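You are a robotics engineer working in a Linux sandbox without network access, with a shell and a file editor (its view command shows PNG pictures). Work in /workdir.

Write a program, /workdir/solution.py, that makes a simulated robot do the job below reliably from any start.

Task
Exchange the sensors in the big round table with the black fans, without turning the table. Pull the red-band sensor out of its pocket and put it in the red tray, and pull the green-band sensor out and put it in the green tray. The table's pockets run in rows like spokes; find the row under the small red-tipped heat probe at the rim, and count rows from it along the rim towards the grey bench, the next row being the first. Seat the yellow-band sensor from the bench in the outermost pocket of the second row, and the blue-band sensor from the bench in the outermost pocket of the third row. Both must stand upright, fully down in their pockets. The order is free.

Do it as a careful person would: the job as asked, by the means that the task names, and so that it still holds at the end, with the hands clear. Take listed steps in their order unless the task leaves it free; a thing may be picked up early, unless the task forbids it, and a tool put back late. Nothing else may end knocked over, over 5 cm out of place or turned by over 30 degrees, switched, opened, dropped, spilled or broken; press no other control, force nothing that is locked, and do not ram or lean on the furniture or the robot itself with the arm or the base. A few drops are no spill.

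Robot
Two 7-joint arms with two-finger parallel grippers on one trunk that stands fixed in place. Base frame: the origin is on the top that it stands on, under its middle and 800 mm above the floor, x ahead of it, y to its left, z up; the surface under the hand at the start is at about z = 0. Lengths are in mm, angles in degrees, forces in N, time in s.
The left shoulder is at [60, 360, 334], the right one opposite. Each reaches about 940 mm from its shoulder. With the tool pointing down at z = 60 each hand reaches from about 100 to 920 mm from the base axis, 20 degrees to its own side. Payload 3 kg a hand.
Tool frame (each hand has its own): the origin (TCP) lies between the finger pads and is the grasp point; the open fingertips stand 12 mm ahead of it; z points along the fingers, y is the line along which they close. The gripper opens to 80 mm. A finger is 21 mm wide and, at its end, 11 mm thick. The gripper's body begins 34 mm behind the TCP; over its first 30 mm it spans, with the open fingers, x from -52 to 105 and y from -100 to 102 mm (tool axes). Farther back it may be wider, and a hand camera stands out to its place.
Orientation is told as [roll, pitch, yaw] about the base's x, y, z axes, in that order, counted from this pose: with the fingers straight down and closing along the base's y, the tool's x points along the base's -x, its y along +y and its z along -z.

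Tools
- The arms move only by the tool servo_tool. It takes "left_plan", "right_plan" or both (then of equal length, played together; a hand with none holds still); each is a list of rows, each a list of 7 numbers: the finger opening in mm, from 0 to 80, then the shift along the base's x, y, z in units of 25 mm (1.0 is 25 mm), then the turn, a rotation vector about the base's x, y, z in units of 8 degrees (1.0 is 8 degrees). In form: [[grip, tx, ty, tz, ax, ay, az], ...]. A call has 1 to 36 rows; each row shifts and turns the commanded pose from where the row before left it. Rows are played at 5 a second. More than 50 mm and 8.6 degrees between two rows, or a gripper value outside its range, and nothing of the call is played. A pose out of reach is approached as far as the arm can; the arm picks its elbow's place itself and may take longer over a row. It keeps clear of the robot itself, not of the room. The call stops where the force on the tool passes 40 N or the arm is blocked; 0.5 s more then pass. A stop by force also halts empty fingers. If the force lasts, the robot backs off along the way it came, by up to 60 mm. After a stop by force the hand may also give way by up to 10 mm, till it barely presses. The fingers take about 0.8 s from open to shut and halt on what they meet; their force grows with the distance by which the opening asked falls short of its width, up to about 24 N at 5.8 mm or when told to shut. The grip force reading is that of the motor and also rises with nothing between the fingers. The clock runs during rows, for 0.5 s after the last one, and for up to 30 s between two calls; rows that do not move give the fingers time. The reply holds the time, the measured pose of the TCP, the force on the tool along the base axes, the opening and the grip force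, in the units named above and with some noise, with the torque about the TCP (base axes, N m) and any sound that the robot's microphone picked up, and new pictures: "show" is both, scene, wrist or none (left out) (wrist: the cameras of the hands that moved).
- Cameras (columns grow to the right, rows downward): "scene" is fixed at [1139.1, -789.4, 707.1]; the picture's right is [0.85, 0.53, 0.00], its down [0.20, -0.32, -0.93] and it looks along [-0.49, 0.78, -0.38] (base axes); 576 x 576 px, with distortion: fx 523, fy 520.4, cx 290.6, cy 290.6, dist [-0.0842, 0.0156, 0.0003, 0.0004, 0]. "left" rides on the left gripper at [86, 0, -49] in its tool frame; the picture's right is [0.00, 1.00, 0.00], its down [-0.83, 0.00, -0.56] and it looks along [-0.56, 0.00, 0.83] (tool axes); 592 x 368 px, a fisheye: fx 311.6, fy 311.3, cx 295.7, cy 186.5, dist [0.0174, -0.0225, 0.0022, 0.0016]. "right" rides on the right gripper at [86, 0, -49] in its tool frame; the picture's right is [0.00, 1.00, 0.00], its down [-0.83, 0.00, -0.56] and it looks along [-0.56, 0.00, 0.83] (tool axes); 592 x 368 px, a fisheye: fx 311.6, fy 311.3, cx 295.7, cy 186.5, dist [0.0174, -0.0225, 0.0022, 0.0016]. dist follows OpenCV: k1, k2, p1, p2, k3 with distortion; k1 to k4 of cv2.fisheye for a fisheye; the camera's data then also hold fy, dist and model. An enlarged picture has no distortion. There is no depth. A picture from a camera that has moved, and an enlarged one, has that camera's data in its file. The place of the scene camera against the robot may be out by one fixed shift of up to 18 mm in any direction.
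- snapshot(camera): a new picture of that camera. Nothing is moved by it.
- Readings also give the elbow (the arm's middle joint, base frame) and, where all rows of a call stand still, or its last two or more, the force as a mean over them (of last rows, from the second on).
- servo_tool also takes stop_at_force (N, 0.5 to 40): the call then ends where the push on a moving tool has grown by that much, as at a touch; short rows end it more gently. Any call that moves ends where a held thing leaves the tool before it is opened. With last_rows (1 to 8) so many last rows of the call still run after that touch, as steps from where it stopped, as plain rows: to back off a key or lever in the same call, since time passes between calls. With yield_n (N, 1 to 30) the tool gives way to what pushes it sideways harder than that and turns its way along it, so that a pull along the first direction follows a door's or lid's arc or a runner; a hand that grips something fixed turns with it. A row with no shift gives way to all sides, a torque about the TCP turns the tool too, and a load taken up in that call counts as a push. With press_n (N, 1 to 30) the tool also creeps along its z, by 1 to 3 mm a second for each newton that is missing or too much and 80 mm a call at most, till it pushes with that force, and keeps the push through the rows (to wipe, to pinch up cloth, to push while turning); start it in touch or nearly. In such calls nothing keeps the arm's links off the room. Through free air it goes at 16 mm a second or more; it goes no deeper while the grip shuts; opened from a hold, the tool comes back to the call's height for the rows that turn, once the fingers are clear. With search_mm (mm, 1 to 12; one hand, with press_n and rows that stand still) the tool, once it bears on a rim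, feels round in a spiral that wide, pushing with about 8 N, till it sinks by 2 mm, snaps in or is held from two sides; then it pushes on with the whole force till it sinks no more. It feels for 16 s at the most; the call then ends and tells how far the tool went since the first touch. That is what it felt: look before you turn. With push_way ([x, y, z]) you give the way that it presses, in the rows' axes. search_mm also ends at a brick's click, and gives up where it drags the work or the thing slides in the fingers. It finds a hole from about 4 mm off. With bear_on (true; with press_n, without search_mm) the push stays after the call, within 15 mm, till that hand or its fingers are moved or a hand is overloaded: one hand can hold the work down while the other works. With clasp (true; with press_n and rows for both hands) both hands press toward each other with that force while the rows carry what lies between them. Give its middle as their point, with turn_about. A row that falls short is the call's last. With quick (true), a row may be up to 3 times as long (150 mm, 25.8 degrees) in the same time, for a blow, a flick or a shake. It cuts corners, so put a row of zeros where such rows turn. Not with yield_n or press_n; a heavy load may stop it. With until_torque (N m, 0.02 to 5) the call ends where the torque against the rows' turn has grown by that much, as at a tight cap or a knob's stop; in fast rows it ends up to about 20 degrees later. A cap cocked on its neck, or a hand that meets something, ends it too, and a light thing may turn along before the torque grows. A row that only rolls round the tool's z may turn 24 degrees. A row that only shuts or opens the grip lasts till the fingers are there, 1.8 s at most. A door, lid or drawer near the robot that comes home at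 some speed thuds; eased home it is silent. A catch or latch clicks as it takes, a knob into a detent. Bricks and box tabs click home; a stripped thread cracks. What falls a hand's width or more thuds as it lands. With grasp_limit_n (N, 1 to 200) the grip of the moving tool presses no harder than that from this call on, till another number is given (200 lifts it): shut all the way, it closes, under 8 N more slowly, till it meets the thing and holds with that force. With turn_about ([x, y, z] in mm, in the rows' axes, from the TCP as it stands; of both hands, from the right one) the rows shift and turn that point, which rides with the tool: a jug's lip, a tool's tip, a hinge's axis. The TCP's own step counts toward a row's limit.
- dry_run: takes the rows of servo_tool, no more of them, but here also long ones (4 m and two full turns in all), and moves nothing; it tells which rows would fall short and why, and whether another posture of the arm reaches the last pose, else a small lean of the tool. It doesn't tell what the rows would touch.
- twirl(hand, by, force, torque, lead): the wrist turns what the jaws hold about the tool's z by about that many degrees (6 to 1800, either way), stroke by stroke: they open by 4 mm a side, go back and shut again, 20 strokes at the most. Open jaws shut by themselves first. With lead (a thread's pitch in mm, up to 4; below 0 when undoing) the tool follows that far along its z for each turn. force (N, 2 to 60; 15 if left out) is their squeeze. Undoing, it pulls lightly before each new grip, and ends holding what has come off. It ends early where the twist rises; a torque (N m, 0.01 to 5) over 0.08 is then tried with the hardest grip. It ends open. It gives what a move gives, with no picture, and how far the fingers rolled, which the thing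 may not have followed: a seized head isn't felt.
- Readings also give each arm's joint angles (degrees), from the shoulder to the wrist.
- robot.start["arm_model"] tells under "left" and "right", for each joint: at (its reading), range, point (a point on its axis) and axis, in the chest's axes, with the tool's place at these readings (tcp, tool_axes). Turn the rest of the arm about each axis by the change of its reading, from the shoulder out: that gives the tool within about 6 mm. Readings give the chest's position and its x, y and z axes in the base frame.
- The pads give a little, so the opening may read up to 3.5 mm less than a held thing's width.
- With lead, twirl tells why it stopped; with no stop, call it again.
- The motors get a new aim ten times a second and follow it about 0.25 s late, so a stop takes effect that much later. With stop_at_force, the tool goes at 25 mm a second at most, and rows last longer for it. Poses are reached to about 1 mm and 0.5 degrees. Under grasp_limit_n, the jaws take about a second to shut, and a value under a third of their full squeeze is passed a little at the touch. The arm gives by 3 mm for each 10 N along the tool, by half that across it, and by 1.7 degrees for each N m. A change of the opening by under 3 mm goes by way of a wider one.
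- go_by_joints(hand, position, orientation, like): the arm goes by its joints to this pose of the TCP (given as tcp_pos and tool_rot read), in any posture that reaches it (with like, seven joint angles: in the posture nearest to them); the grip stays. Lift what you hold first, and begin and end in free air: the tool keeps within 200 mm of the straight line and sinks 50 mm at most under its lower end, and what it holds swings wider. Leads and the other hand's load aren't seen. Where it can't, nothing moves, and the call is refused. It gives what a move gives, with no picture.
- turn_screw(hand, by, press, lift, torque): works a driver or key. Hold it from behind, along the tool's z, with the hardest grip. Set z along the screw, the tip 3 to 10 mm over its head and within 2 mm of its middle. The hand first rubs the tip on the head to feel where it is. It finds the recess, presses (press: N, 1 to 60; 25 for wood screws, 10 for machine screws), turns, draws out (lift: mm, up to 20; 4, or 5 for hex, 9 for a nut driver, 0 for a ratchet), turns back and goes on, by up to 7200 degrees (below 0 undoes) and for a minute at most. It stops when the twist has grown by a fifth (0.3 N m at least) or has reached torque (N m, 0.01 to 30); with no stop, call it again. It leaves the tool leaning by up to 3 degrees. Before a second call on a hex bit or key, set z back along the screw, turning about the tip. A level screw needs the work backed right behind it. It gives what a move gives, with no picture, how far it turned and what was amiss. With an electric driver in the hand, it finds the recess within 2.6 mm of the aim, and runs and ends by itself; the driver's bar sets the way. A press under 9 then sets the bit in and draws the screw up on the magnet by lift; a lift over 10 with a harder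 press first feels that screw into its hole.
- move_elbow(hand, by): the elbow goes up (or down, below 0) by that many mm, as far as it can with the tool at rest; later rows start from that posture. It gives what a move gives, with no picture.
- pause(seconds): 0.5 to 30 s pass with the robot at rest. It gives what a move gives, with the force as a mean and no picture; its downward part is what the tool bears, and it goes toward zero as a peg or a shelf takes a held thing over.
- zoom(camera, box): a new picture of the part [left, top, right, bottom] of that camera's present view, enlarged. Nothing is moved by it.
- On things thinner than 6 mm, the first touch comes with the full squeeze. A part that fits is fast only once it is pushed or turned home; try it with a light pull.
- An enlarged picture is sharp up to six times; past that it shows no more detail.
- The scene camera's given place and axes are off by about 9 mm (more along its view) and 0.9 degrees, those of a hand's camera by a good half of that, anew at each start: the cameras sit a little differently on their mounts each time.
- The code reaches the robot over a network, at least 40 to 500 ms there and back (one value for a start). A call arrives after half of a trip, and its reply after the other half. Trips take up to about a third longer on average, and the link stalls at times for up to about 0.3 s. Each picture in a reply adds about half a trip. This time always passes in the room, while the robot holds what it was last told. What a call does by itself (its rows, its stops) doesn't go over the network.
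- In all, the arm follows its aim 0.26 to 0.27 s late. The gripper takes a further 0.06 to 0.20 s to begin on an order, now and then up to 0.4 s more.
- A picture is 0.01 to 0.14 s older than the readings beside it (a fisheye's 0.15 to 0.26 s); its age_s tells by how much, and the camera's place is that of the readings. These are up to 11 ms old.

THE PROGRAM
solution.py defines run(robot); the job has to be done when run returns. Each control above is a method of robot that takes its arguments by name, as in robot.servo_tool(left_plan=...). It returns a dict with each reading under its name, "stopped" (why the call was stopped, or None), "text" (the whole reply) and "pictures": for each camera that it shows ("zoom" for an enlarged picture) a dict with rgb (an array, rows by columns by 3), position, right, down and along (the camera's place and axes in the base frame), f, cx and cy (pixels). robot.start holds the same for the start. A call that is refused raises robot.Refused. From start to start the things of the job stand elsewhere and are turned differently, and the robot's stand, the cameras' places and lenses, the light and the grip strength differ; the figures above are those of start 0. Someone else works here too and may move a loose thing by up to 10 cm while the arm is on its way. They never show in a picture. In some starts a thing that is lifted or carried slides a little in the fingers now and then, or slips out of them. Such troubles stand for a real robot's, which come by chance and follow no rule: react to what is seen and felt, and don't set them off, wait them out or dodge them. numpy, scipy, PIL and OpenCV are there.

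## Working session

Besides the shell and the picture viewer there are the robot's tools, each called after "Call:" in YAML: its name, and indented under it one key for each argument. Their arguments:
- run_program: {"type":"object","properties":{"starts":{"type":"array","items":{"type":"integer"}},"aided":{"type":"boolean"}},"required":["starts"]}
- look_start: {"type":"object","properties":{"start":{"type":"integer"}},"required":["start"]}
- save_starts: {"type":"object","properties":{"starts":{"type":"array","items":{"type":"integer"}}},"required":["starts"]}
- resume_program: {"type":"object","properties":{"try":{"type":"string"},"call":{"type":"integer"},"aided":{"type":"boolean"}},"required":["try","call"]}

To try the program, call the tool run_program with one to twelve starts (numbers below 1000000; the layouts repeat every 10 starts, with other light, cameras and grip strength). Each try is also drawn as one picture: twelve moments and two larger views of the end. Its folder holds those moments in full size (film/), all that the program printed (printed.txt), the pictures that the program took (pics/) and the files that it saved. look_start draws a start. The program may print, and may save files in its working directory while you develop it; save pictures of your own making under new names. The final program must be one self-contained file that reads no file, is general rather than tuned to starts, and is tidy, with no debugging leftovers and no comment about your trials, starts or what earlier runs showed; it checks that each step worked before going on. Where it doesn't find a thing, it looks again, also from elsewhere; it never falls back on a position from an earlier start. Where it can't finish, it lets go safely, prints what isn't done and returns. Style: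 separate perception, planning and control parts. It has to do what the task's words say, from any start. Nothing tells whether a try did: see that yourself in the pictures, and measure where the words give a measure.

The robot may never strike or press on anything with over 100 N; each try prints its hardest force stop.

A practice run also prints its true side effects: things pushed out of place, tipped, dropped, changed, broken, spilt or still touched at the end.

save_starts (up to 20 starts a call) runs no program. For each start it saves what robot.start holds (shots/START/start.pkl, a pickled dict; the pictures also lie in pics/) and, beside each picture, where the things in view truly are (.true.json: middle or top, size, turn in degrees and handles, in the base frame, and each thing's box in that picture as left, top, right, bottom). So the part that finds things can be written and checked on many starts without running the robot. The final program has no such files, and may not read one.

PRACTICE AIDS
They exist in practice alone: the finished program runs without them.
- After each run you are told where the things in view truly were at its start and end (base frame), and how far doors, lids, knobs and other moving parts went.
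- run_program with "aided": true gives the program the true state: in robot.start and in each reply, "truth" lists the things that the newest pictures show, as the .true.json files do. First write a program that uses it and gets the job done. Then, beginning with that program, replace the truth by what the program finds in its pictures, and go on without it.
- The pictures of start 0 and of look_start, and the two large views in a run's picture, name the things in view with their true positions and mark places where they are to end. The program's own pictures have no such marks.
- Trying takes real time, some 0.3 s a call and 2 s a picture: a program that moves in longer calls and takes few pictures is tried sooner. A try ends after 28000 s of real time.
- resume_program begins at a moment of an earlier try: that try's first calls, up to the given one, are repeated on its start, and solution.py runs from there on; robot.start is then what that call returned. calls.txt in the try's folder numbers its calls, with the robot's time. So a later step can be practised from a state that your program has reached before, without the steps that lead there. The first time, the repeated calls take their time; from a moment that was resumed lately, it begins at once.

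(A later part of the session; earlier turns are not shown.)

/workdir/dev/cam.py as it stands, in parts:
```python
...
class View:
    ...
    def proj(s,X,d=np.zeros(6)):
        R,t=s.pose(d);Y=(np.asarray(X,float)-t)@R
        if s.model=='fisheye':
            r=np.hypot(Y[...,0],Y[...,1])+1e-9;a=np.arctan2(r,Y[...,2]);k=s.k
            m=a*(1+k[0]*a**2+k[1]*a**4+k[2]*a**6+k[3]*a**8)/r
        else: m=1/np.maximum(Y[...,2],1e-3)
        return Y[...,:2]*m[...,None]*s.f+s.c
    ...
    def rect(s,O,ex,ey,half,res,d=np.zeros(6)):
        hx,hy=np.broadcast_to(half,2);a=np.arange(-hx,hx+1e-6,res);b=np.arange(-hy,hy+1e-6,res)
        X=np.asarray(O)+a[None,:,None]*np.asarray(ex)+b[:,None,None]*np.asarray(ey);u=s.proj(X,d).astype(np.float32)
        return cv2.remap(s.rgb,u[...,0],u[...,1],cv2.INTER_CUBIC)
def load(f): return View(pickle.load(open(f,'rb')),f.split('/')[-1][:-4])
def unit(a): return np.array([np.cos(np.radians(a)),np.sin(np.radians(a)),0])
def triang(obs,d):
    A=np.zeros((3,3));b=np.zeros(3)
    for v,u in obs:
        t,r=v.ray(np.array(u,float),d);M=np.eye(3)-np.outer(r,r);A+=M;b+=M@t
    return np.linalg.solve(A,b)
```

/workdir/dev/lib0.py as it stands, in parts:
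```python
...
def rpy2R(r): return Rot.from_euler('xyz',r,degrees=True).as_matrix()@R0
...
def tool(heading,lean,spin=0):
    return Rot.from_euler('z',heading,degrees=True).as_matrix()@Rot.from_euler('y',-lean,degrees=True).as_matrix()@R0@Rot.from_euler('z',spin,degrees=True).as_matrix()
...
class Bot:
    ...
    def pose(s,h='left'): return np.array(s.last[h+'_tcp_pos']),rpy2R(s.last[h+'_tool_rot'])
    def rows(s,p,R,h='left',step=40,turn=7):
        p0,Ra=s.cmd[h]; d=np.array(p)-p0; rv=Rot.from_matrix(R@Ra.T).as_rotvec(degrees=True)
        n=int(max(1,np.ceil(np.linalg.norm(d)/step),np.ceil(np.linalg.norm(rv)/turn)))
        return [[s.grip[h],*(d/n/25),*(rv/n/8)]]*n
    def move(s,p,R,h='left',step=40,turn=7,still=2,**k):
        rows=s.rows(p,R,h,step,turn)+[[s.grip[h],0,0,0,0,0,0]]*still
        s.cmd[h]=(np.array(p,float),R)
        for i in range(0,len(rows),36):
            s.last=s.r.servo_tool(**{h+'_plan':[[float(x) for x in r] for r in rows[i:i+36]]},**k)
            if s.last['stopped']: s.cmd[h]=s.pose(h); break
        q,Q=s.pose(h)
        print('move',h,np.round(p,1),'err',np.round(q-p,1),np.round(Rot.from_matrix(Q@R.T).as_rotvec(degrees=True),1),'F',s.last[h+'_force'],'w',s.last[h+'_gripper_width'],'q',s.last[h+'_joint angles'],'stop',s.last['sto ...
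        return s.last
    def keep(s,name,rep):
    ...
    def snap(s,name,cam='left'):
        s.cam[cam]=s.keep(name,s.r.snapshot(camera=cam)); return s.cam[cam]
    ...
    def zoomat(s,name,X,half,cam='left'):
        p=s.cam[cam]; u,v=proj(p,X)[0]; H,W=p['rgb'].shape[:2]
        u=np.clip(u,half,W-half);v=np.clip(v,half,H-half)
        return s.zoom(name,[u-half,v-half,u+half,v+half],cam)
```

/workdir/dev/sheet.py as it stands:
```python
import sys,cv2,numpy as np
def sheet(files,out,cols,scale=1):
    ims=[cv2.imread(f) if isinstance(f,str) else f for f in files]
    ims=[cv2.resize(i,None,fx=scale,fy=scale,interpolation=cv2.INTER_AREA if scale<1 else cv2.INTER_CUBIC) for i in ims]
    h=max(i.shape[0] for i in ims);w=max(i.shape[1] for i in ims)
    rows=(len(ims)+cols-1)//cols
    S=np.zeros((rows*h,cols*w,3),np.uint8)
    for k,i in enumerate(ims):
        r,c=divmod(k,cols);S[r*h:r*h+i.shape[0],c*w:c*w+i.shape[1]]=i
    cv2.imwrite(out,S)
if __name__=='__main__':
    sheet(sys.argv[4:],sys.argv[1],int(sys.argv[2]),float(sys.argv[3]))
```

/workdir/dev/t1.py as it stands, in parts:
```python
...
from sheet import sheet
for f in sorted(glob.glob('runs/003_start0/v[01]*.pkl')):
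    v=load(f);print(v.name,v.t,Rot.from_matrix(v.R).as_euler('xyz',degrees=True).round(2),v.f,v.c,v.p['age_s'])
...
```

View /workdir/dev/a.png

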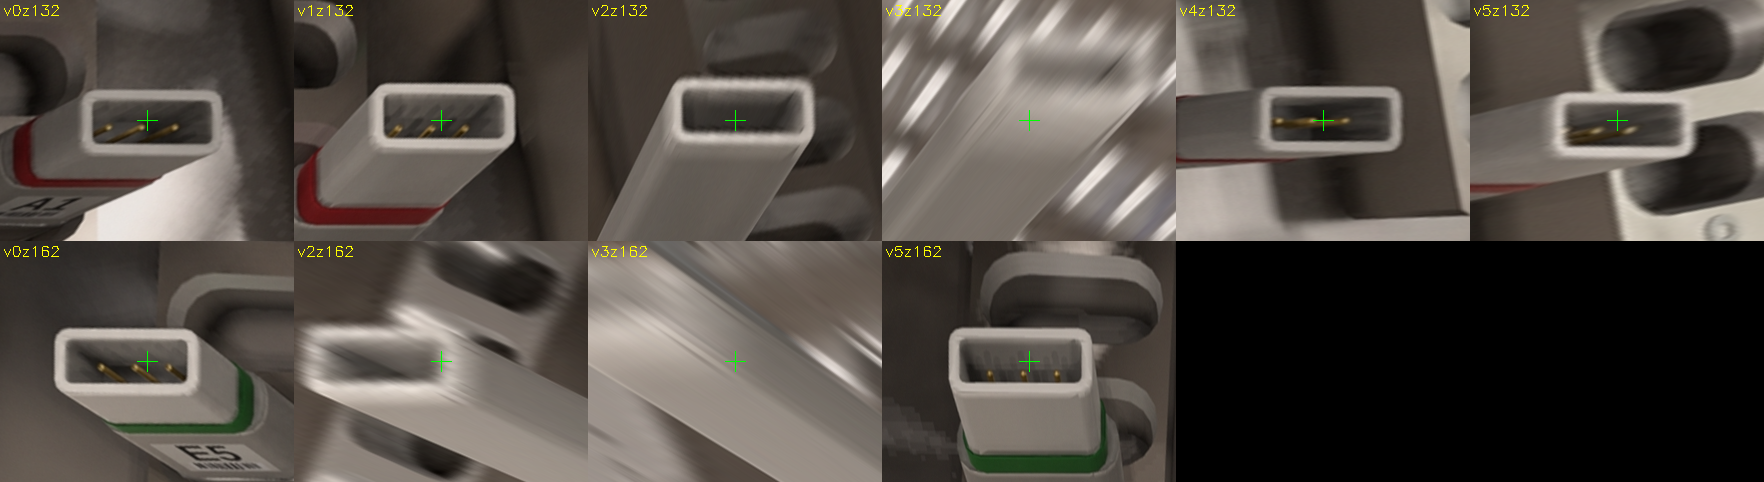

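```bash
cd /workdir; cat >> dev/cam.py <<'E'
def gray(v):
    if not hasattr(v,'g'): v.g=cv2.GaussianBlur(v.rgb.astype(np.float32).mean(2),(0,0),0.8)
    return v.g
def samp(img,u):
    return ndimage.map_coordinates(img,[u[...,1],u[...,0]],order=1,cval=np.nan)
def edges(v,X,N,T,w,d,sign=1,step=0.05):
    s=np.arange(-w,w+1e-6,step)
    P=X[:,None,None]+s[None,:,None,None]*N[:,None,None]+np.linspace(-.5,.5,5)[None,None,:,None]*T[:,None,None]
    I=samp(gray(v),v.proj(P,d)).mean(2);ok=np.isfinite(I).all(1);I=np.nan_to_num(I)
    G=ndimage.gaussian_filter1d(I,0.1/step,axis=1,order=1)/step;G=G*sign if sign else abs(G)
    k=G.argmax(1);ok&=(k>0)&(k<len(s)-1);k=np.clip(k,1,len(s)-2);i=np.arange(len(X))
    a,b,c=G[i,k-1],G[i,k],G[i,k+1];off=s[k]+step*np.clip(.5*(a-c)/(a-2*b+c-1e-9),-1,1)
    Q=X+off[:,None]*N;u=v.proj(Q,d);t=v.proj(Q+.1*T,d)-u;t/=np.linalg.norm(t,axis=1)[:,None]
    return u,np.c_[-t[:,1],t[:,0]],ok,b,off
def rim(pose,L=9.0,W=3.3):
    x,y,z,a=pose;ex,ey=unit(a),unit(a+90);X=[];N=[];T=[]
    for sg in(1,-1):
        for s in np.linspace(-7,7,9): X.append(s*ex+sg*W*ey);N.append(sg*ey);T.append(ex)
        for s in np.linspace(-2,2,5): X.append(s*ey+sg*L*ex);N.append(sg*ex);T.append(ey)
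    return np.array(X)+[x,y,z],np.array(N),np.array(T)
E
cat > dev/t2.py <<'E'
import sys;sys.path.insert(0,'dev')
from cam import *
R='runs/003_start0/'
init={'v0z132':(152,121),'v1z132':(148,116),'v2z132':(154,108),'v4z132':(155,119),'v5z132':(153,125),'v0z162':(128,120),'v5z162':(138,118)}
S={'132':np.array([961,304,160,-41.]),'162':np.array([819.5,521,160,-70.])}
obs=[]
for n,(a,b) in init.items():
    v=load(R+n+'.pkl');P=S[n[-3:]].copy();P[:3]+=(a-147)*.15*unit(P[3])+(b-120)*.15*unit(P[3]-90)
    u,nn,ok,g,off=edges(v,*rim(P),1.0,np.zeros(6));obs.append((v,n[-3:],u,nn,ok))
def res(x):
    d=x[:6];r=[]
    for v,k,u,nn,ok in obs:
        X=rim(x[6:10] if k=='132' else x[10:14],x[14],x[15])[0];r.append(((v.proj(X,d)-u)*nn).sum(1)[ok]*1400/v.f[0])
    return np.concatenate(r+[d/[.5,.5,.5,4,4,4]])
r=least_squares(res,np.r_[np.zeros(6),S['132'],S['162'],9,3.3],loss='soft_l1',f_scale=.5)
print(r.x.round(2),np.median(abs(r.fun)),np.std(r.fun));print(np.sqrt(np.diag(np.linalg.inv(r.jac.T@r.jac))).round(2))
np.save('dev/d003.npy',r.x[:6])
E
python3 dev/t2.py
```

```text
[-5.0000e-02 -2.4000e-01 -1.9000e-01  9.2000e-01 -3.2000e-01  2.0200e+00
  9.6077e+02  3.0429e+02  1.6053e+02 -4.1120e+01  8.1856e+02  5.2157e+02
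  1.6061e+02 -7.0100e+01  8.9600e+00  3.2600e+00] 0.14099610845143906 0.30087850574878605
[0.06 0.03 0.02 0.21 0.47 0.2  0.11 0.21 0.27 0.31 0.13 0.21 0.32 0.39
 0.03 0.02]
```

```bash
cd /workdir; cat > dev/t3.py <<'E'
import sys;sys.path.insert(0,'dev')
from cam import *
from sheet import sheet
R='runs/003_start0/';d=np.load('dev/d003.npy')
def grid(i,half,res,step):
    hx,hy=np.broadcast_to(half,2);i=i[:,:,::-1].copy()
    for k in np.arange(-200,200,step):
        x=int(round((k+hx)/res));y=int(round((k+hy)/res))
        if abs(k)<=hx: cv2.line(i,(x,0),(x,8),(0,255,255));cv2.putText(i,str(k),(x-6,20),0,.35,(0,255,255))
        if abs(k)<=hy: cv2.line(i,(0,y),(8,y),(0,255,255));cv2.putText(i,str(k),(10,y+4),0,.35,(0,255,255))
        for j in np.arange(-200,200,step):
            if abs(k)<=hx and abs(j)<=hy: cv2.circle(i,(x,int(round((j+hy)/res))),1,(0,255,0),-1)
    return i
if __name__=='__main__':
    ims=[]
    for n,O,a in(('v0z142',[901,367,132.5],-142),('v1z142',[901,367,132.5],-142),('v0z152',[853,440,132.5],-152),('v5z152',[853,440,132.5],-152)):
        v=load(R+n+'.pkl');ims.append(grid(v.rect(O,unit(a-90),unit(a+180)*-1,(26,40),0.12,d),(26,40),.12,5))
    sheet(ims,'dev/a.png',4)
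    ims=[]
    v=load(R+'v3z132.pkl');a=-41.1
    ims.append(grid(v.rect(np.array([960.8,304.3,142.5])+5*unit(a-90),unit(a),[0,0,-1],(22,25),0.08,d),(22,25),.08,5))
    v=load(R+'v5z162.pkl');a=-70.1
    ims.append(grid(v.rect(np.array([818.6,521.6,142.5])+5*unit(a-90),unit(a),[0,0,-1],(22,25),0.08,d),(22,25),.08,5))
    v=load(R+'v4z132.pkl');a=-41.1
    ims.append(grid(v.rect(np.array([960.8,304.3,142.5])-11*unit(a),unit(a+90),[0,0,-1],(22,25),0.08,d),(22,25),.08,5))
    sheet(ims,'dev/b.png',3)
E
python3 dev/t3.py
```

```text
(no output)
```

View /workdir/dev/a.png

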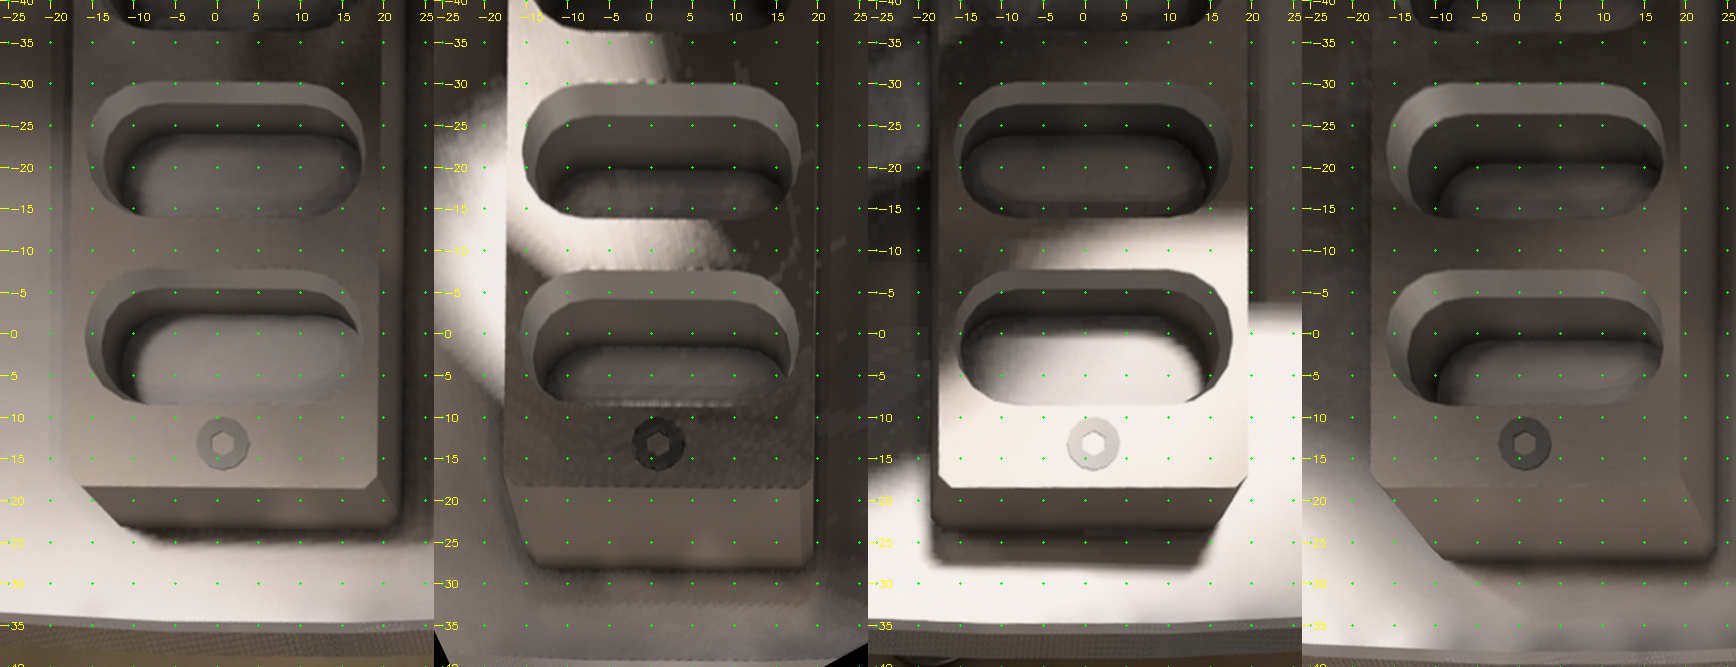

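View /workdir/dev/b.png

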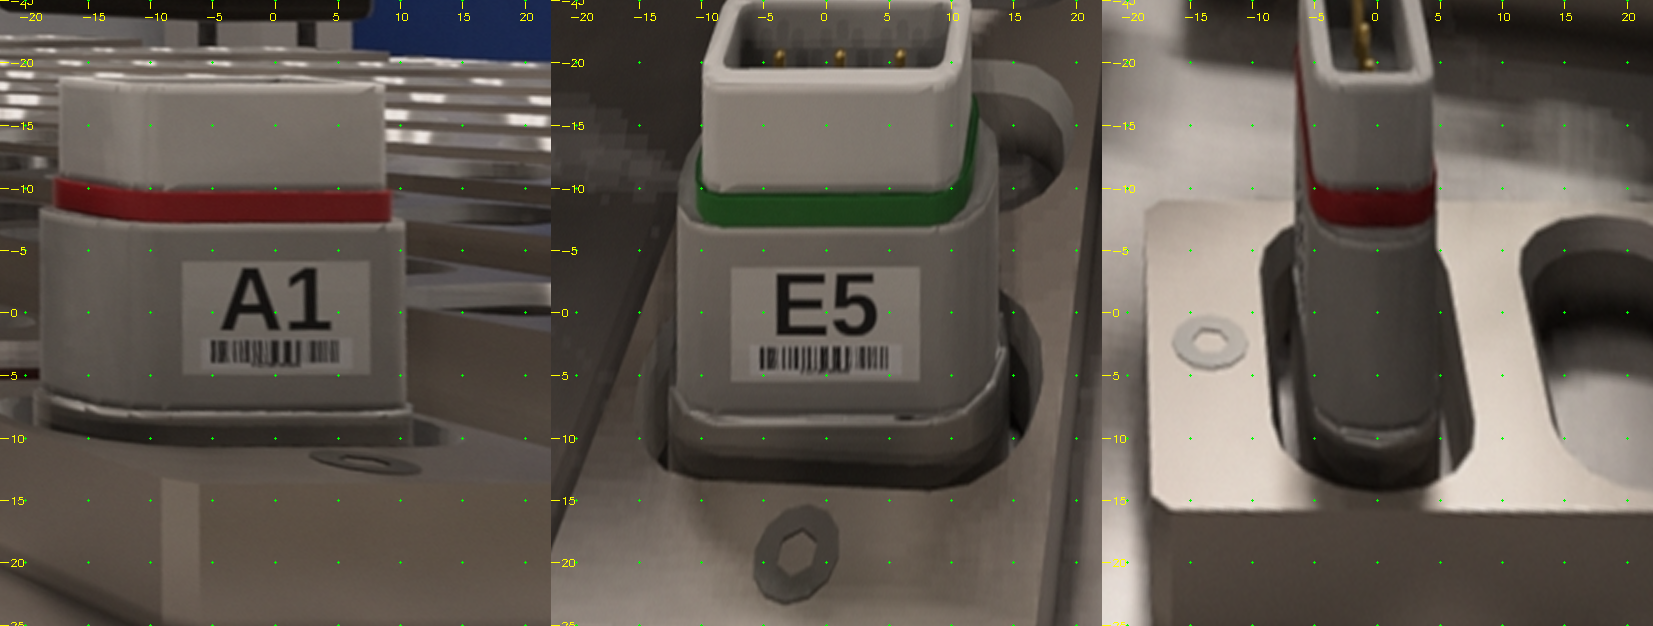

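```bash
cd /workdir; cat > dev/t4.py <<'E'
import sys;sys.path.insert(0,'dev')
from cam import *
from sheet import sheet
R='runs/003_start0/';d=np.load('dev/d003.npy')
V=lambda n:load(R+n+'.pkl')
# pixel coords from the 0.75 scaled sheet
def px(x,y,c,r): return ((x-444*c)/.75,(y-444*r)/.75)
P5=np.array([901,367,0])+.9*unit(-232)+.4*unit(-142);P4=np.array([853,440,0])+.9*unit(-242)+.5*unit(-152);print(P5,P4,np.linalg.norm(P5-P4)/2/np.sin(np.radians(5)))
C=(P5+P4)/2+498.1*unit(33.2);print(C)
def pol(X):
    v=X-C;return np.round([np.hypot(*v[:2]),np.degrees(np.arctan2(v[1],v[0])),X[2]],1)
print(pol(P5),pol(P4),pol(np.array([960.8,304.3,0])),pol(np.array([818.6,521.6,0])))
for nm,o in dict(tip=[('v0z122',px(123,136,0,0)),('v1z122',px(30,643,0,1)),('v3z122',px(30,1124,0,2)),('v4z122',px(965,1127,2,2))],
  back=[('v0z122',px(205,190,0,0)),('v1z122',px(160,683,0,1)),('v3z122',px(190,1133,0,2)),('v4z122',px(1058,1127,2,2))],
  elbow=[('v0z122',px(60,255,0,0)),('v1z122',px(75,835,0,1)),('v3z122',px(108,1288,0,2)),('v4z122',px(1013,1262,2,2))],
  bolt=[('v0z122',px(127,387,0,0)),('v4z122',px(1170,1322,2,2))]).items():
    X=triang([(V(n),u) for n,u in o],d);print(nm,X.round(1),pol(X),[np.round(V(n).proj(X,d)-u) for n,u in o])
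ims=[]
for n in('v0','v2','v4','v3'):
    v=V(n);i=cv2.resize(v.rgb[:,:,::-1],None,fx=1.5,fy=1.5,interpolation=cv2.INTER_CUBIC)
    def circ(c,r,z,col,st=3):
        a=np.arange(0,360,st);X=np.array([c[0],c[1],z])+r*np.c_[np.cos(np.radians(a)),np.sin(np.radians(a)),0*a]
        for u in v.proj(X,d): cv2.circle(i,tuple(((u+.5)*1.5-.5).round().astype(int)),1,col,-1)
    for c in((974,450),(913,618),(1110,339)): circ(c,86,228.5,(0,255,255),6);circ(c,86,178,(0,255,0),6)
    circ(C,480,178,(255,0,255),1);circ(C,480,172,(255,0,255),1);circ(C,530,120.5,(255,255,0),1)
    ims.append(i)
sheet(ims,'dev/a.png',2)
E
python3 dev/t4.py
```

```text
[900.13070037 367.46294509   0.        ] [852.1360018  440.55991705   0.        ] 501.6604238125666
[1292.92565562  676.75267269    0.        ]
[ 499.9 -141.8    0. ] [ 500.1 -151.8    0. ] [ 499.  -131.7    0. ] [ 499.1 -161.9    0. ]
tip [1003.9  206.8  152.2] [ 551.7 -121.6  152.2] [array([-1., -0.]), array([ 1., -1.]), array([ 1., -1.]), array([-0.,  1.])]
back [1019.5  234.2  151.8] [ 520.2 -121.7  151.8] [array([2., 2.]), array([-0., -4.]), array([-3.,  2.]), array([-0., -0.])]
elbow [1014.5  224.2  196.4] [ 531.4 -121.6  196.4] [array([8., 3.]), array([-2.,  4.]), array([-1., -3.]), array([-6.,  0.])]
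bolt [1081.5  241.2  200.2] [ 484.2 -115.9  200.2] [array([-0.,  1.]), array([-1., -1.])]
```

View /workdir/dev/a.png

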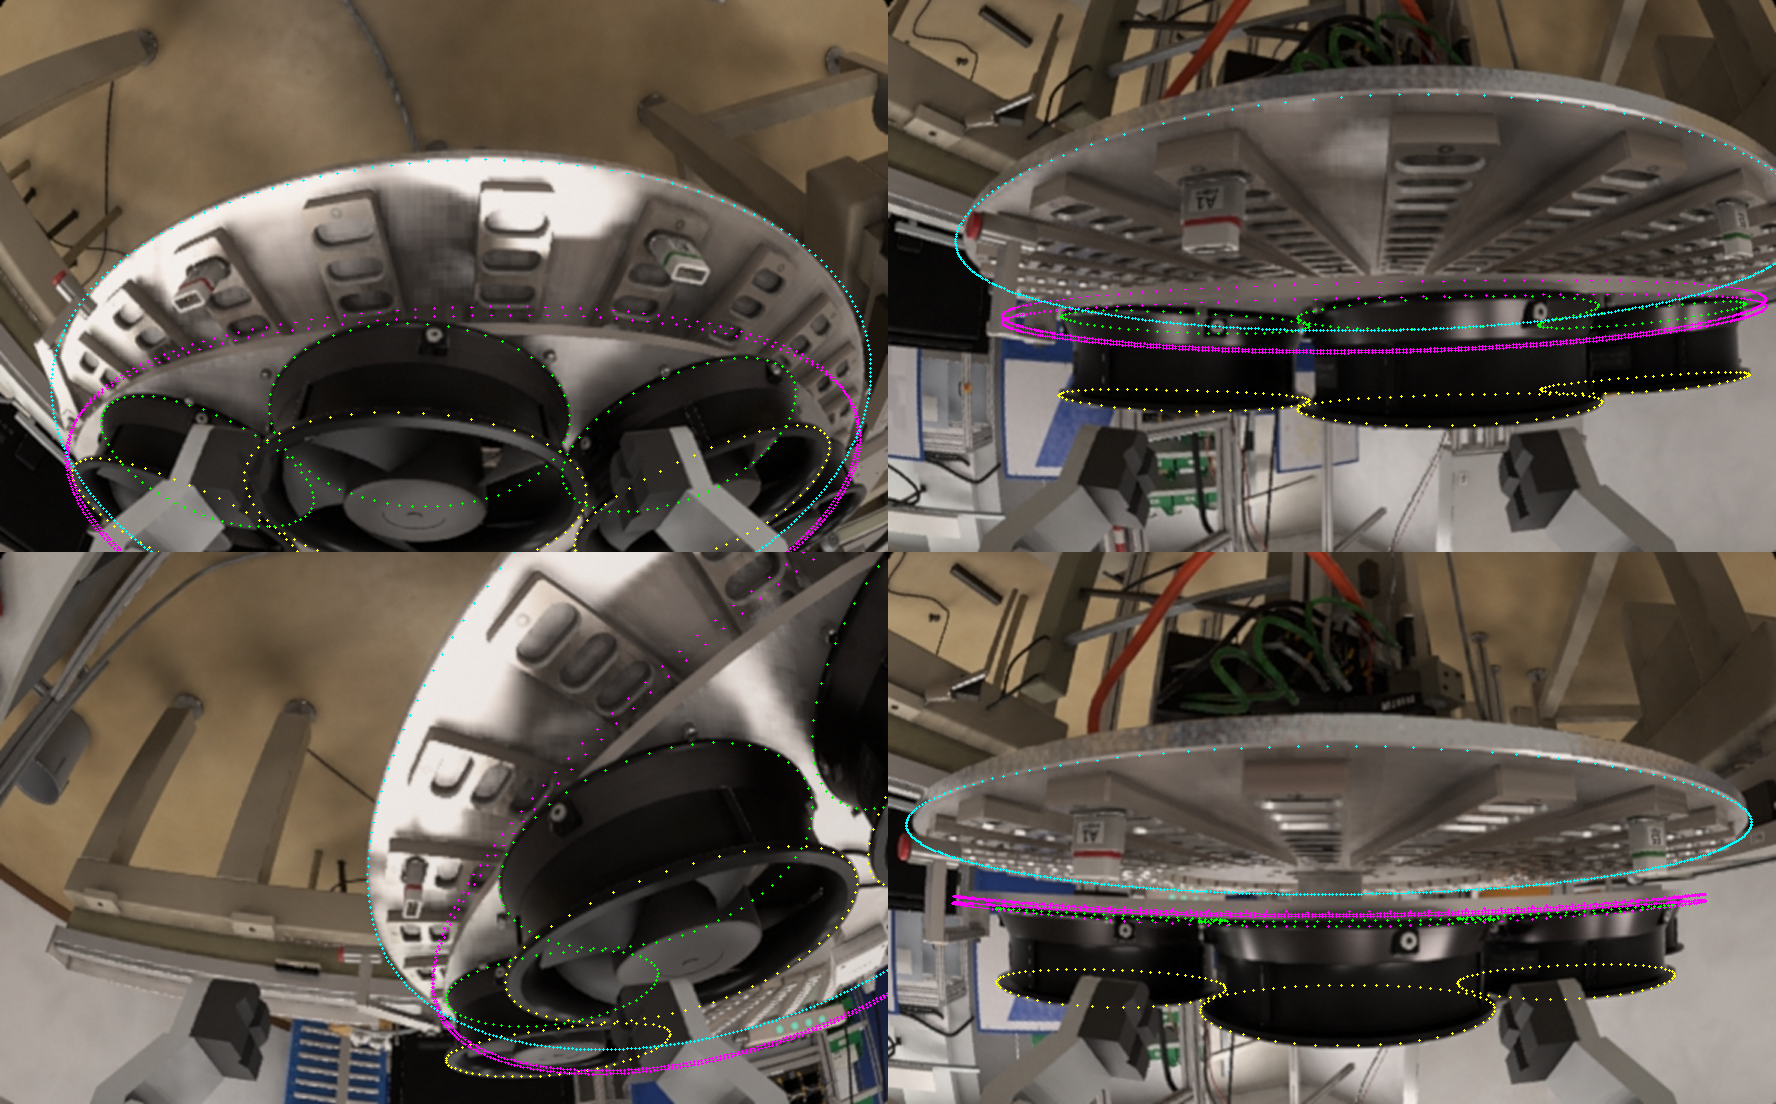

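```bash
cd /workdir; cat > dev/t5.py <<'E'
import sys;sys.path.insert(0,'dev')
from cam import *
from sheet import sheet
from t3 import grid
from lib0 import rpy2R
R='runs/003_start0/';d=np.zeros(6);ims=[]
for n,k in(('g1z',0),('g2z',1)):
    v=load(R+n+'.pkl');r=v.p['reading'];p=np.array(r['left_tcp_pos']);Q=rpy2R(r['left_tool_rot'])
    ims.append(grid(v.rect(p-60*Q[:,2],Q[:,k],-Q[:,2],(130,100),0.3,d),(130,100),.3,20))
sheet(ims,'dev/a.png',2)
E
python3 dev/t5.py
```

```text
(no output)
```

View /workdir/dev/a.png

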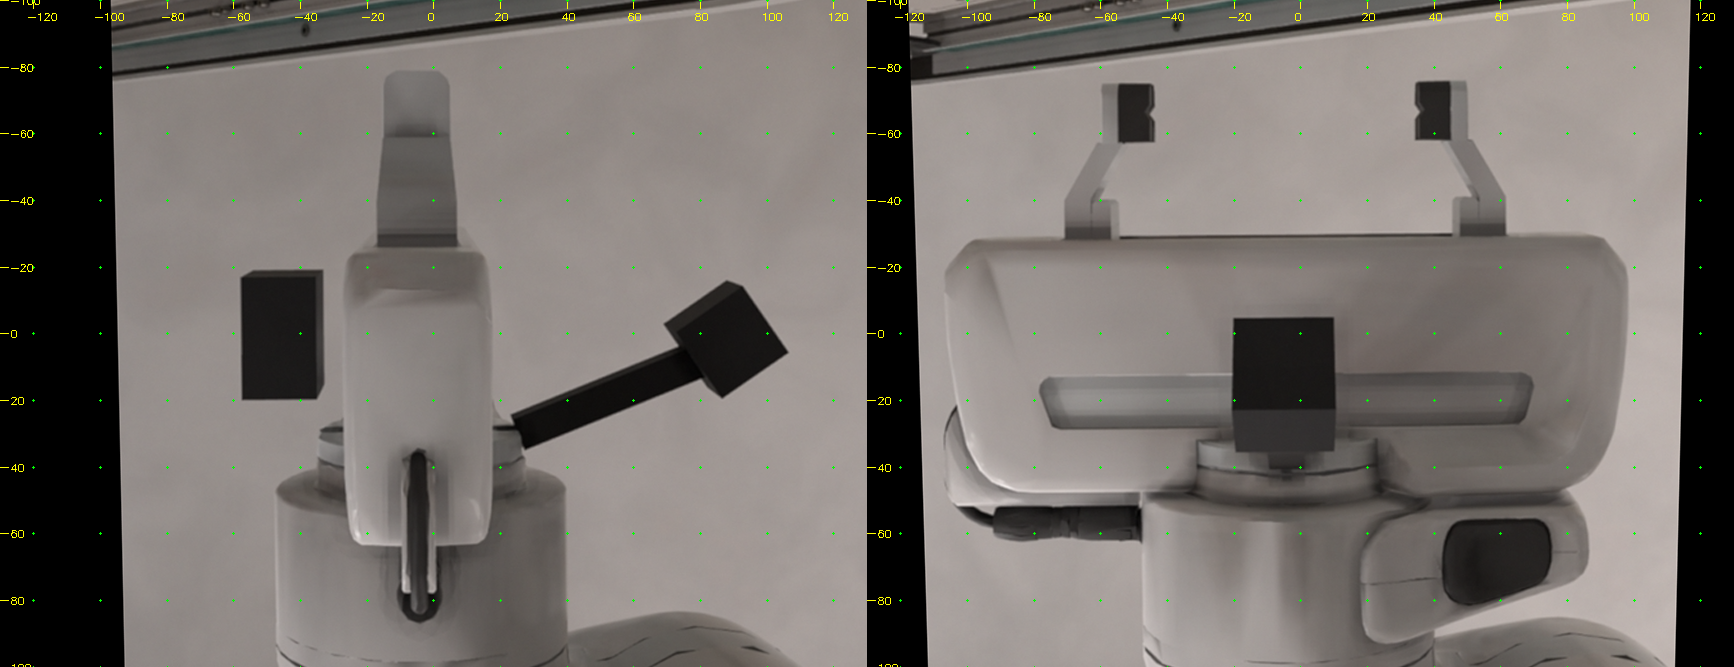

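```bash
cd /workdir; cat > dev/col.py <<'E'
import sys;sys.path.insert(0,'dev')
import numpy as np
from lib0 import tool
from cam import unit
S=np.array([60,360,334.])
def boxpts(lo,hi,st=6):
    a=[np.linspace(l,h,max(2,int(np.ceil((h-l)/st))+1)) for l,h in zip(lo,hi)]
    P=np.stack(np.meshgrid(*a,indexing='ij'),-1).reshape(-1,3)
    return P[((P==lo)|(P==hi)).any(1)]
def hand(w):
    P={}
    f=np.r_[boxpts([-10,w/2,-6],[10,w/2+14,12],4),boxpts([-11,w/2+5,-20],[11,w/2+22,-6]),boxpts([-11,w/2+5,-34],[11,w/2+27,-20])]
    P['f']=np.r_[f,f*[1,-1,1]]
    P['body']=np.r_[boxpts([-18,-95,-42],[18,95,-34]),boxpts([-20,-103,-110],[20,103,-42])]
    P['block']=boxpts([-52,-14,-82],[-29,14,-44])
    c=boxpts([-13,-13,-13],[13,13,13]);P['cam']=c@np.array([[.83,0,.56],[0,1,0],[-.56,0,.83]])+[92,0,-65]
    a=np.radians(np.arange(0,360,12));P['l7']=np.concatenate([np.c_[45*np.cos(a),45*np.sin(a),0*a+z] for z in range(-230,-105,12)])
    return P
def world(C,a0):
    pol=lambda a,r,z=0:C+r*unit(a0+a)+[0,0,z]
    def cyl(X,c,r,z0,z1):
        a=np.hypot(X[:,0]-c[0],X[:,1]-c[1])-r;b=np.maximum(z0-X[:,2],X[:,2]-z1)
        return np.where((a>0)&(b>0),np.hypot(a,b),np.maximum(a,b))
    def cap(X,p,q,r):
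        t=np.clip((X-p)@(q-p)/((q-p)@(q-p)),0,1);return np.linalg.norm(X-p-t[:,None]*(q-p),axis=1)-r
    def dist(X):
        D={}
        D['fan']=np.min([cyl(X,np.array(c)-[1293,676.8,0]+C,86,178,228.5) for c in((974,450,0),(913,618,0),(1110,339,0))],0)
        D['plate']=cyl(X,C,475,172,178);D['table']=cyl(X,C,532,108,120.5);D['bars']=cyl(X,C,518,120,132.5)
        D['probe']=np.min([cap(X,pol(0,522,152),pol(0,548,152),8),cap(X,pol(0,531,152),pol(0,531,196),7),cap(X,pol(0,531,196),pol(5.8,484,198),9)],0)
        return D
    return dist
def need(p,z):
    d=np.array(p)-207*z-S;a=d@z;pp=np.sqrt(d@d-a*a);return np.hypot(a,pp-88)
def clear(dist,H,p,R):
    best=(1e9,'')
    for k,P in H.items():
        for n,D in dist(P@R.T+p).items():
            m=D.min()+(3 if k=='f' and n=='bars' else 0)
            if m<best[0]: best=(m,k+'/'+n)
    return best
if __name__=='__main__':
    H=hand(44)
    for dy in(-100,0):
        C=np.array([1293,676.8+dy,0]);dist=world(C,-121.7);red=C+499*unit(-131.7)
        for spin in(180,0):
            print('dy',dy,'spin',spin)
            for l in(40,45,50,55,60,65):
                row=[]
                for h in(5,10,15,20,25,30,35,40):
                    R=tool(h,l,spin);p=red+[0,0,151]-5*R[:,2];c=clear(dist,H,p,R);row.append(f'{need(p,R[:,2]):.0f} {c[0]:3.0f} {c[1][:8]:8s}')
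                print(l,'|'.join(row))
E
python3 dev/col.py
```

```text
dy -100 spin 180
40 718 -24 body/fan|720 -21 body/fan|723 -12 body/fan|727  -4 body/fan|732   4 body/fan|738   9 body/pro|745   1 body/pro|752  -6 body/pro
45 711 -22 body/fan|714 -17 body/fan|717  -9 body/fan|721  -0 body/fan|726   8 body/fan|732   9 f/bars  |739   5 body/pro|747  -3 body/pro
50 707 -19 body/fan|709 -14 body/fan|711  -5 body/fan|715   3 body/fan|720   9 f/bars  |726   9 f/bars  |734   8 body/pro|742   1 body/pro
55 704 -16 body/fan|705 -10 body/fan|708  -3 body/fan|711   6 body/fan|716   9 f/bars  |722   9 f/bars  |730   9 f/bars  |739   4 body/pro
60 703 -14 body/fan|704  -8 body/fan|705   0 body/fan|708   9 body/fan|713   9 f/bars  |719   9 f/bars  |727   9 f/bars  |736   7 body/pro
65 703 -11 body/fan|703  -6 body/fan|704   3 body/fan|707   9 f/bars  |711   9 f/bars  |717   9 f/bars  |725   9 f/bars  |734   7 body/pro
dy -100 spin 0
40 718 -24 body/fan|720 -21 body/fan|723 -12 body/fan|727  -4 body/fan|732   4 body/fan|738   9 body/pro|745   1 body/pro|752  -6 body/pro
45 711 -22 body/fan|714 -17 body/fan|717  -9 body/fan|721  -0 body/fan|726   8 body/fan|732   9 f/bars  |739   5 body/pro|747  -3 body/pro
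50 707 -19 body/fan|709 -14 body/fan|711  -5 body/fan|715   3 body/fan|720   9 f/bars  |726   9 f/bars  |734   8 body/pro|742   1 body/pro
55 704 -16 body/fan|705 -10 body/fan|708  -3 body/fan|711   6 body/fan|716   9 f/bars  |722   9 f/bars  |730   9 f/bars  |739   4 body/pro
60 703 -14 body/fan|704  -8 body/fan|705   0 body/fan|708   9 body/fan|713   9 f/bars  |719   9 f/bars  |727   9 f/bars  |736   7 body/pro
65 703 -11 body/fan|703  -6 body/fan|704   3 body/fan|707   9 f/bars  |711   9 f/bars  |717   9 f/bars  |725   9 f/bars  |734   7 body/pro
dy 0 spin 180
40 704 -24 body/fan|706 -21 body/fan|708 -12 body/fan|711  -4 body/fan|715   4 body/fan|719   9 body/pro|725   1 body/pro|731  -6 body/pro
45 698 -22 body/fan|699 -17 body/fan|701  -9 body/fan|704  -0 body/fan|708   8 body/fan|713   9 f/bars  |718   5 body/pro|725  -3 body/pro
50 694 -19 body/fan|695 -14 body/fan|697  -5 body/fan|699   3 body/fan|703   9 f/bars  |707   9 f/bars  |713   8 body/pro|720   1 body/pro
55 692 -16 body/fan|692 -10 body/fan|693  -3 body/fan|696   6 body/fan|699   9 f/bars  |703   9 f/bars  |709   9 f/bars  |716   4 body/pro
60 692 -14 body/fan|692  -8 body/fan|692   0 body/fan|693   9 body/fan|696   9 f/bars  |700   9 f/bars  |706   9 f/bars  |713   7 body/pro
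65 694 -11 body/fan|692  -6 body/fan|692   3 body/fan|692   9 f/bars  |694   9 f/bars  |698   9 f/bars  |704   9 f/bars  |711   7 body/pro
dy 0 spin 0
40 704 -24 body/fan|706 -21 body/fan|708 -12 body/fan|711  -4 body/fan|715   4 body/fan|719   9 body/pro|725   1 body/pro|731  -6 body/pro
45 698 -22 body/fan|699 -17 body/fan|701  -9 body/fan|704  -0 body/fan|708   8 body/fan|713   9 f/bars  |718   5 body/pro|725  -3 body/pro
50 694 -19 body/fan|695 -14 body/fan|697  -5 body/fan|699   3 body/fan|703   9 f/bars  |707   9 f/bars  |713   8 body/pro|720   1 body/pro
55 692 -16 body/fan|692 -10 body/fan|693  -3 body/fan|696   6 body/fan|699   9 f/bars  |703   9 f/bars  |709   9 f/bars  |716   4 body/pro
60 692 -14 body/fan|692  -8 body/fan|692   0 body/fan|693   9 body/fan|696   9 f/bars  |700   9 f/bars  |706   9 f/bars  |713   7 body/pro
65 694 -11 body/fan|692  -6 body/fan|692   3 body/fan|692   9 f/bars  |694   9 f/bars  |698   9 f/bars  |704   9 f/bars  |711   7 body/pro
```

```bash
cd /workdir; python3 - <<'E'
import re
s=open('dev/lib0.py').read()
s=s.replace("        q,Q=s.pose(h)\n","        q,Q=s.pose(h)\n        if np.linalg.norm(q-p)>3: s.cmd[h]=(q,Q)\n")
s+='''    def setgrip(s,w,h='left',**k):
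        s.grip[h]=w; s.last=s.r.servo_tool(**{h+'_plan':[[w,0,0,0,0,0,0]]*3},**k)
        print('grip',w,s.last[h+'_gripper_width'],s.last[h+'_grip_force'],s.last[h+'_force'],s.last[h+'_moment'],s.last['stopped'])
def unit(a): return np.array([np.cos(np.radians(a)),np.sin(np.radians(a)),0])
'''
open('dev/lib0.py','w').write(s)
E
cat > dev/e3.py <<'E'
def run(robot):
    b=Bot(robot)
    b.move([400,-400,380],tool(0,0),'right')
    b.move([550,350,330],tool(-80,0))
    b.move([650,300,300],tool(-155,0))
    red=np.array([960.8,204.3,151]);R=tool(25,60,180);z=R[:,2]
    p=red-5*z
    b.grip['left']=46
    b.move(p-60*z+[0,0,40],R)
    print(robot.dry_run(left_plan=[[float(x) for x in r] for r in b.rows(p+10*z,R,step=10)]))
    b.snap('r0');b.zoomat('r0z',red,60)
    b.move(p-30*z+[0,0,5],R)
    b.snap('r1');b.zoomat('r1z',red,60)
    b.move(p,R,stop_at_force=5)
    b.snap('r2');b.zoomat('r2z',red,60)
    b.setgrip(0)
    b.snap('r3');b.zoomat('r3z',red,60)
    b.move(p+[0,0,20],R,stop_at_force=10)
    b.snap('r4');b.zoomat('r4z',red+[0,0,20],60)
    b.move(p+[0,0,40]-80*unit(25),R)
    b.move([600,200,150],tool(0,20,180))
    b.move([481,125,80],tool(-8,0,180))
    b.snap('t0');b.zoomat('t0z',[481,125,80],60)
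    b.move([481,125,10],tool(-8,0,180),stop_at_force=2)
    b.snap('t1');b.snap('t1s','scene')
    b.setgrip(44)
    b.snap('t2')
    b.move([481,125,150],tool(-8,0,180))
    b.snap('t3');b.zoomat('t3z',[481,125,10],60)
    # blue: yaw 27 -> heading 117
    y=np.array([443,232,28.]);R=tool(117,45,180);z=R[:,2];p=y-3*z
    b.move([460,200,150],tool(60,0,180))
    b.move(p-60*z+[0,0,40],R)
    b.snap('y0');b.zoomat('y0z',y,60)
    b.move(p-30*z,R)
    b.move(p,R,stop_at_force=5)
    b.snap('y1');b.zoomat('y1z',y,50)
    b.setgrip(0)
    b.snap('y2');b.zoomat('y2z',y,50)
    b.move(p+[0,0,60],R)
    b.snap('y3');b.zoomat('y3z',y+[0,0,60],50)
    y=np.array([852.5,340.3,152]);R=tool(28.2,45,180);z=R[:,2];p=y-3*z
    b.move([600,300,190],tool(50,40,180))
    b.move(p-40*unit(28)+[0,0,30],R)
    b.snap('s0');b.zoomat('s0z',y+[0,0,-10],60)
    b.move(p+[0,0,14],R)
    b.snap('s1');b.zoomat('s1z',y,60)
    b.move(p+[0,0,-3],R,stop_at_force=3,step=2)
    b.snap('s2');b.zoomat('s2z',y,60)
    b.setgrip(44)
    b.move(p-60*z+[0,0,20],R)
    b.snap('s3');b.zoomat('s3z',y,60)
E
cat dev/lib0.py dev/e3.py > solution.py
```

```text
(no output)
```

Call:
run_program:
  starts: [5]

```text
start 5: the program ran to its end; ended at 62 s after 60 calls; force stops 0; side effects: none; picture: runs/004_start5/film.png
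truly, at the start (base frame, mm): red-band sensor middle [961.0, 204.0, 142.0], turned -41.0 degrees; red sorting tray middle [481.0, 125.0, 15.0], turned 82.0 degrees; green-band sensor middle [819.0, 421.0, 142.0], turned -70.0 degrees; green sorting tray middle [379.0, -21.0, 15.0], turned 151.0 degrees; yellow-band sensor middle [418.0, 370.0, 18.0], turned -160.0 degrees; fifth outer pocket top [901.0, 267.0, 124.0], turned -142.0 degrees; blue-band sensor middle [443.0, 232.0, 18.0], turned 27.0 degrees; fourth outer pocket top [853.0, 340.0, 124.0], turned -152.0 degrees; main switch middle [518.0, -130.0, 65.0], turned to 90.0 degrees (shut 0.0, open 90.0); fan switch middle [518.0, -195.0, 65.0], turned to 0.0 degrees (shut 0.0, open 120.0); work carrier middle [560.0, 692.0, 93.0], turned -155.0 degrees; belt switch middle [518.0, -263.0, 65.0], turned to 0.0 degrees (shut -50.0, open 50.0); table direction switch middle [518.0, -330.0, 65.0], turned to 0.0 degrees (shut 0.0, open 90.0); bench scale middle [335.0, -185.0, 9.0], turned -90.0 degrees; reset button middle [579.0, -335.0, 57.0], slid to -0.0 (shut 0.0, open 4.0)
truly, at the end (base frame, mm): red-band sensor middle [472.0, 134.0, 10.0], turned -87.0 degrees; red sorting tray middle [481.0, 129.0, 15.0], turned 82.0 degrees; green-band sensor middle [819.0, 421.0, 142.0], turned -70.0 degrees; green sorting tray middle [379.0, -21.0, 15.0], turned 151.0 degrees; yellow-band sensor middle [418.0, 370.0, 18.0], turned -160.0 degrees; fifth outer pocket top [901.0, 267.0, 124.0], turned -142.0 degrees; blue-band sensor middle [853.0, 339.0, 142.0], turned -62.0 degrees; fourth outer pocket top [853.0, 340.0, 124.0], turned -152.0 degrees; fan impeller middle [974.0, 350.0, 209.0], turned to 0.0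 degrees (shut 0.0, open 360.0); round fan middle [974.0, 350.0, 203.0], turned -158.0 degrees; fan impeller middle [913.0, 518.0, 209.0], turned to -0.0 degrees (shut 0.0, open 360.0); round fan middle [913.0, 518.0, 203.0], turned -170.0 degrees; tester contact arm middle [442.0, -492.0, 99.0], turned to 150.0 degrees (shut 0.0, open 150.0); fan impeller middle [1110.0, 239.0, 209.0], turned to 0.0 degrees (shut 0.0, open 360.0); round fan middle [1110.0, 239.0, 203.0], turned -175.0 degrees; table direction switch middle [518.0, -330.0, 65.0], turned to 0.0 degrees (shut 0.0, open 90.0)
truly, parts that move: main switch turns from 0 (shut) to 90 (open) degrees: 90 at the start, 90 to 90 on the way, 90 at the end; fan switch turns from 0 (shut) to 120 (open) degrees: 0 at the start, 0 to 0 on the way, 0 at the end; belt switch turns from -50 (shut) to 50 (open) degrees: 0 at the start, 0 to 0 on the way, 0 at the end; table direction switch turns from 0 (shut) to 90 (open) degrees: 0 at the start, 0 to 0 on the way, 0 at the end; reset button slides from 0 (shut) to 4 (open) mm: -0 at the start, -0 to -0 on the way, -0 at the end; tester contact arm turns from 0 (shut) to 150 (open) degrees: 150 at the start, 150 to 150 on the way, 150 at the end; index button slides from 0 (shut) to 4 (open) mm: -0 at the start, -0 to -0 on the way, -0 at the end; home button slides from 0 (shut) to 4 (open) mm: -0 at the start, -0 to -0 on the way, -0 at the end
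8
move left [481 125  80] err [-2.3 -0.1 -1.4] [0.1 0.3 0.3] F [-0.4, 0.9, -0.5] w 24.9 q [8.3, 18.5, 18.8, 140.3, -15.2, 23.2, -147.5] stop None t 27.6
move left [481 125  10] err [-1.6  0.4 20.8] [0.2 0.2 0.2] F [0.8, 0.5, 0.3] w 25.2 q [11.7, 26.3, 14.1, 138.2, -21.2, 17.6, -143.1] stop stopped in row 2 (left hand): the force on the tool changed by as much as was asked; the commanded pose now lies on the row's line, as far along as the tool got t 30.9
grip 44 44.3 0.0 [0.7, 0.2, -0.5] [-0.01, -0.01, 0.01] None
move left [481 125 150] err [-1.6 -1.5  0.3] [ 0.1 -0.  -0.2] F [-0.6, 1.1, -0.7] w 44.3 q [2.8, 7.5, 26.0, 141.0, -6.4, 32.4, -154.2] stop None t 34.3
move left [460 200 150] err [-0.2 -0.5  0.4] [-0.1 -0.3 -0.2] F [0.1, 0.4, 0.2] w 44.3 q [1.7, -0.3, 20.3, 150.8, 0.2, 29.2, -98.5] stop None t 37.6
move left [463.2 192.3 112.5] err [-0.3 -1.5  0.6] [ 0.1  0.2 -0.3] F [0.4, -0.1, 0.0] w 44.3 q [16.3, 25.6, 16.0, 120.3, -28.0, 79.0, -13.4] stop None t 40.8
move left [453.6 211.2  51.3] err [-0.9  0.1 -0.9] [ 0.1  0.2 -0.3] F [0.1, -1.4, 0.4] w 44.3 q [16.0, 31.5, 13.9, 122.7, -31.5, 71.4, -10.3] stop None t 42.5
move left [444.  230.1  30.1] err [-1.1  0.3 -0.5] [ 0.1  0.2 -0.3] F [0.5, 0.0, 0.6] w 44.3 q [15.2, 32.5, 12.7, 125.5, -33.4, 67.6, -9.3] stop None t 44.7
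grip 0 26.6 33.0 [-1.1, 0.3, -0.2] [0.03, 0.0, 0.01] None
move left [444.  230.1  90.1] err [-0.4  0.2 -0.4] [ 0.1  0.2 -0.3] F [-0.2, 0.0, 0.2] w 26.6 q [14.4, 23.8, 14.3, 127.8, -30.3, 72.7, -13.0] stop None t 48.3
move left [600 300 190] err [ 1.3 -0.7  0.3] [ 0.2 -0.1 -0.2] F [-0.4, -0.4, -0.2] w 26.6 q [4.0, 9.0, 8.2, 134.1, -70.4, 38.5, -60.1] stop None t 51.6
move left [815.3 320.5 184.1] err [0.6 2.6 0.8] [ 0.1 -0.2 -0.2] F [-0.9, -0.4, 0.0] w 26.6 q [-1.6, 36.6, 5.0, 96.3, -77.7, 23.9, -83.1] stop None t 53.8
move left [850.6 339.3 168.1] err [0.2 1.1 1.1] [ 0.1 -0.2 -0.2] F [0.0, 0.4, 0.2] w 26.6 q [-3.2, 43.7, 5.5, 87.4, -74.6, 23.7, -88.3] stop None t 55.5
move left [850.6 339.3 151.1] err [ 0.5 -1.   5.9] [ 0.1 -0.2 -0.2] F [0.2, -0.3, 0.5] w 26.6 q [-2.6, 45.0, 4.9, 86.7, -75.6, 23.4, -86.9] stop stopped in row 9 (left hand): the force on the tool changed by as much as was asked; the commanded pose now lies on the row's line, as far along as the tool got t 58.2
grip 44 43.9 0.1 [0.4, 0.7, -0.7] [0.01, 0.03, 0.02] None
move left [813.2 319.2 216.5] err [-0.4  1.8 -0.2] [ 0.1 -0.2 -0.2] F [0.1, -0.7, 0.0] w 43.9 q [-2.2, 33.1, 6.2, 98.0, -73.9, 25.0, -87.2] stop None t 61.3
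```

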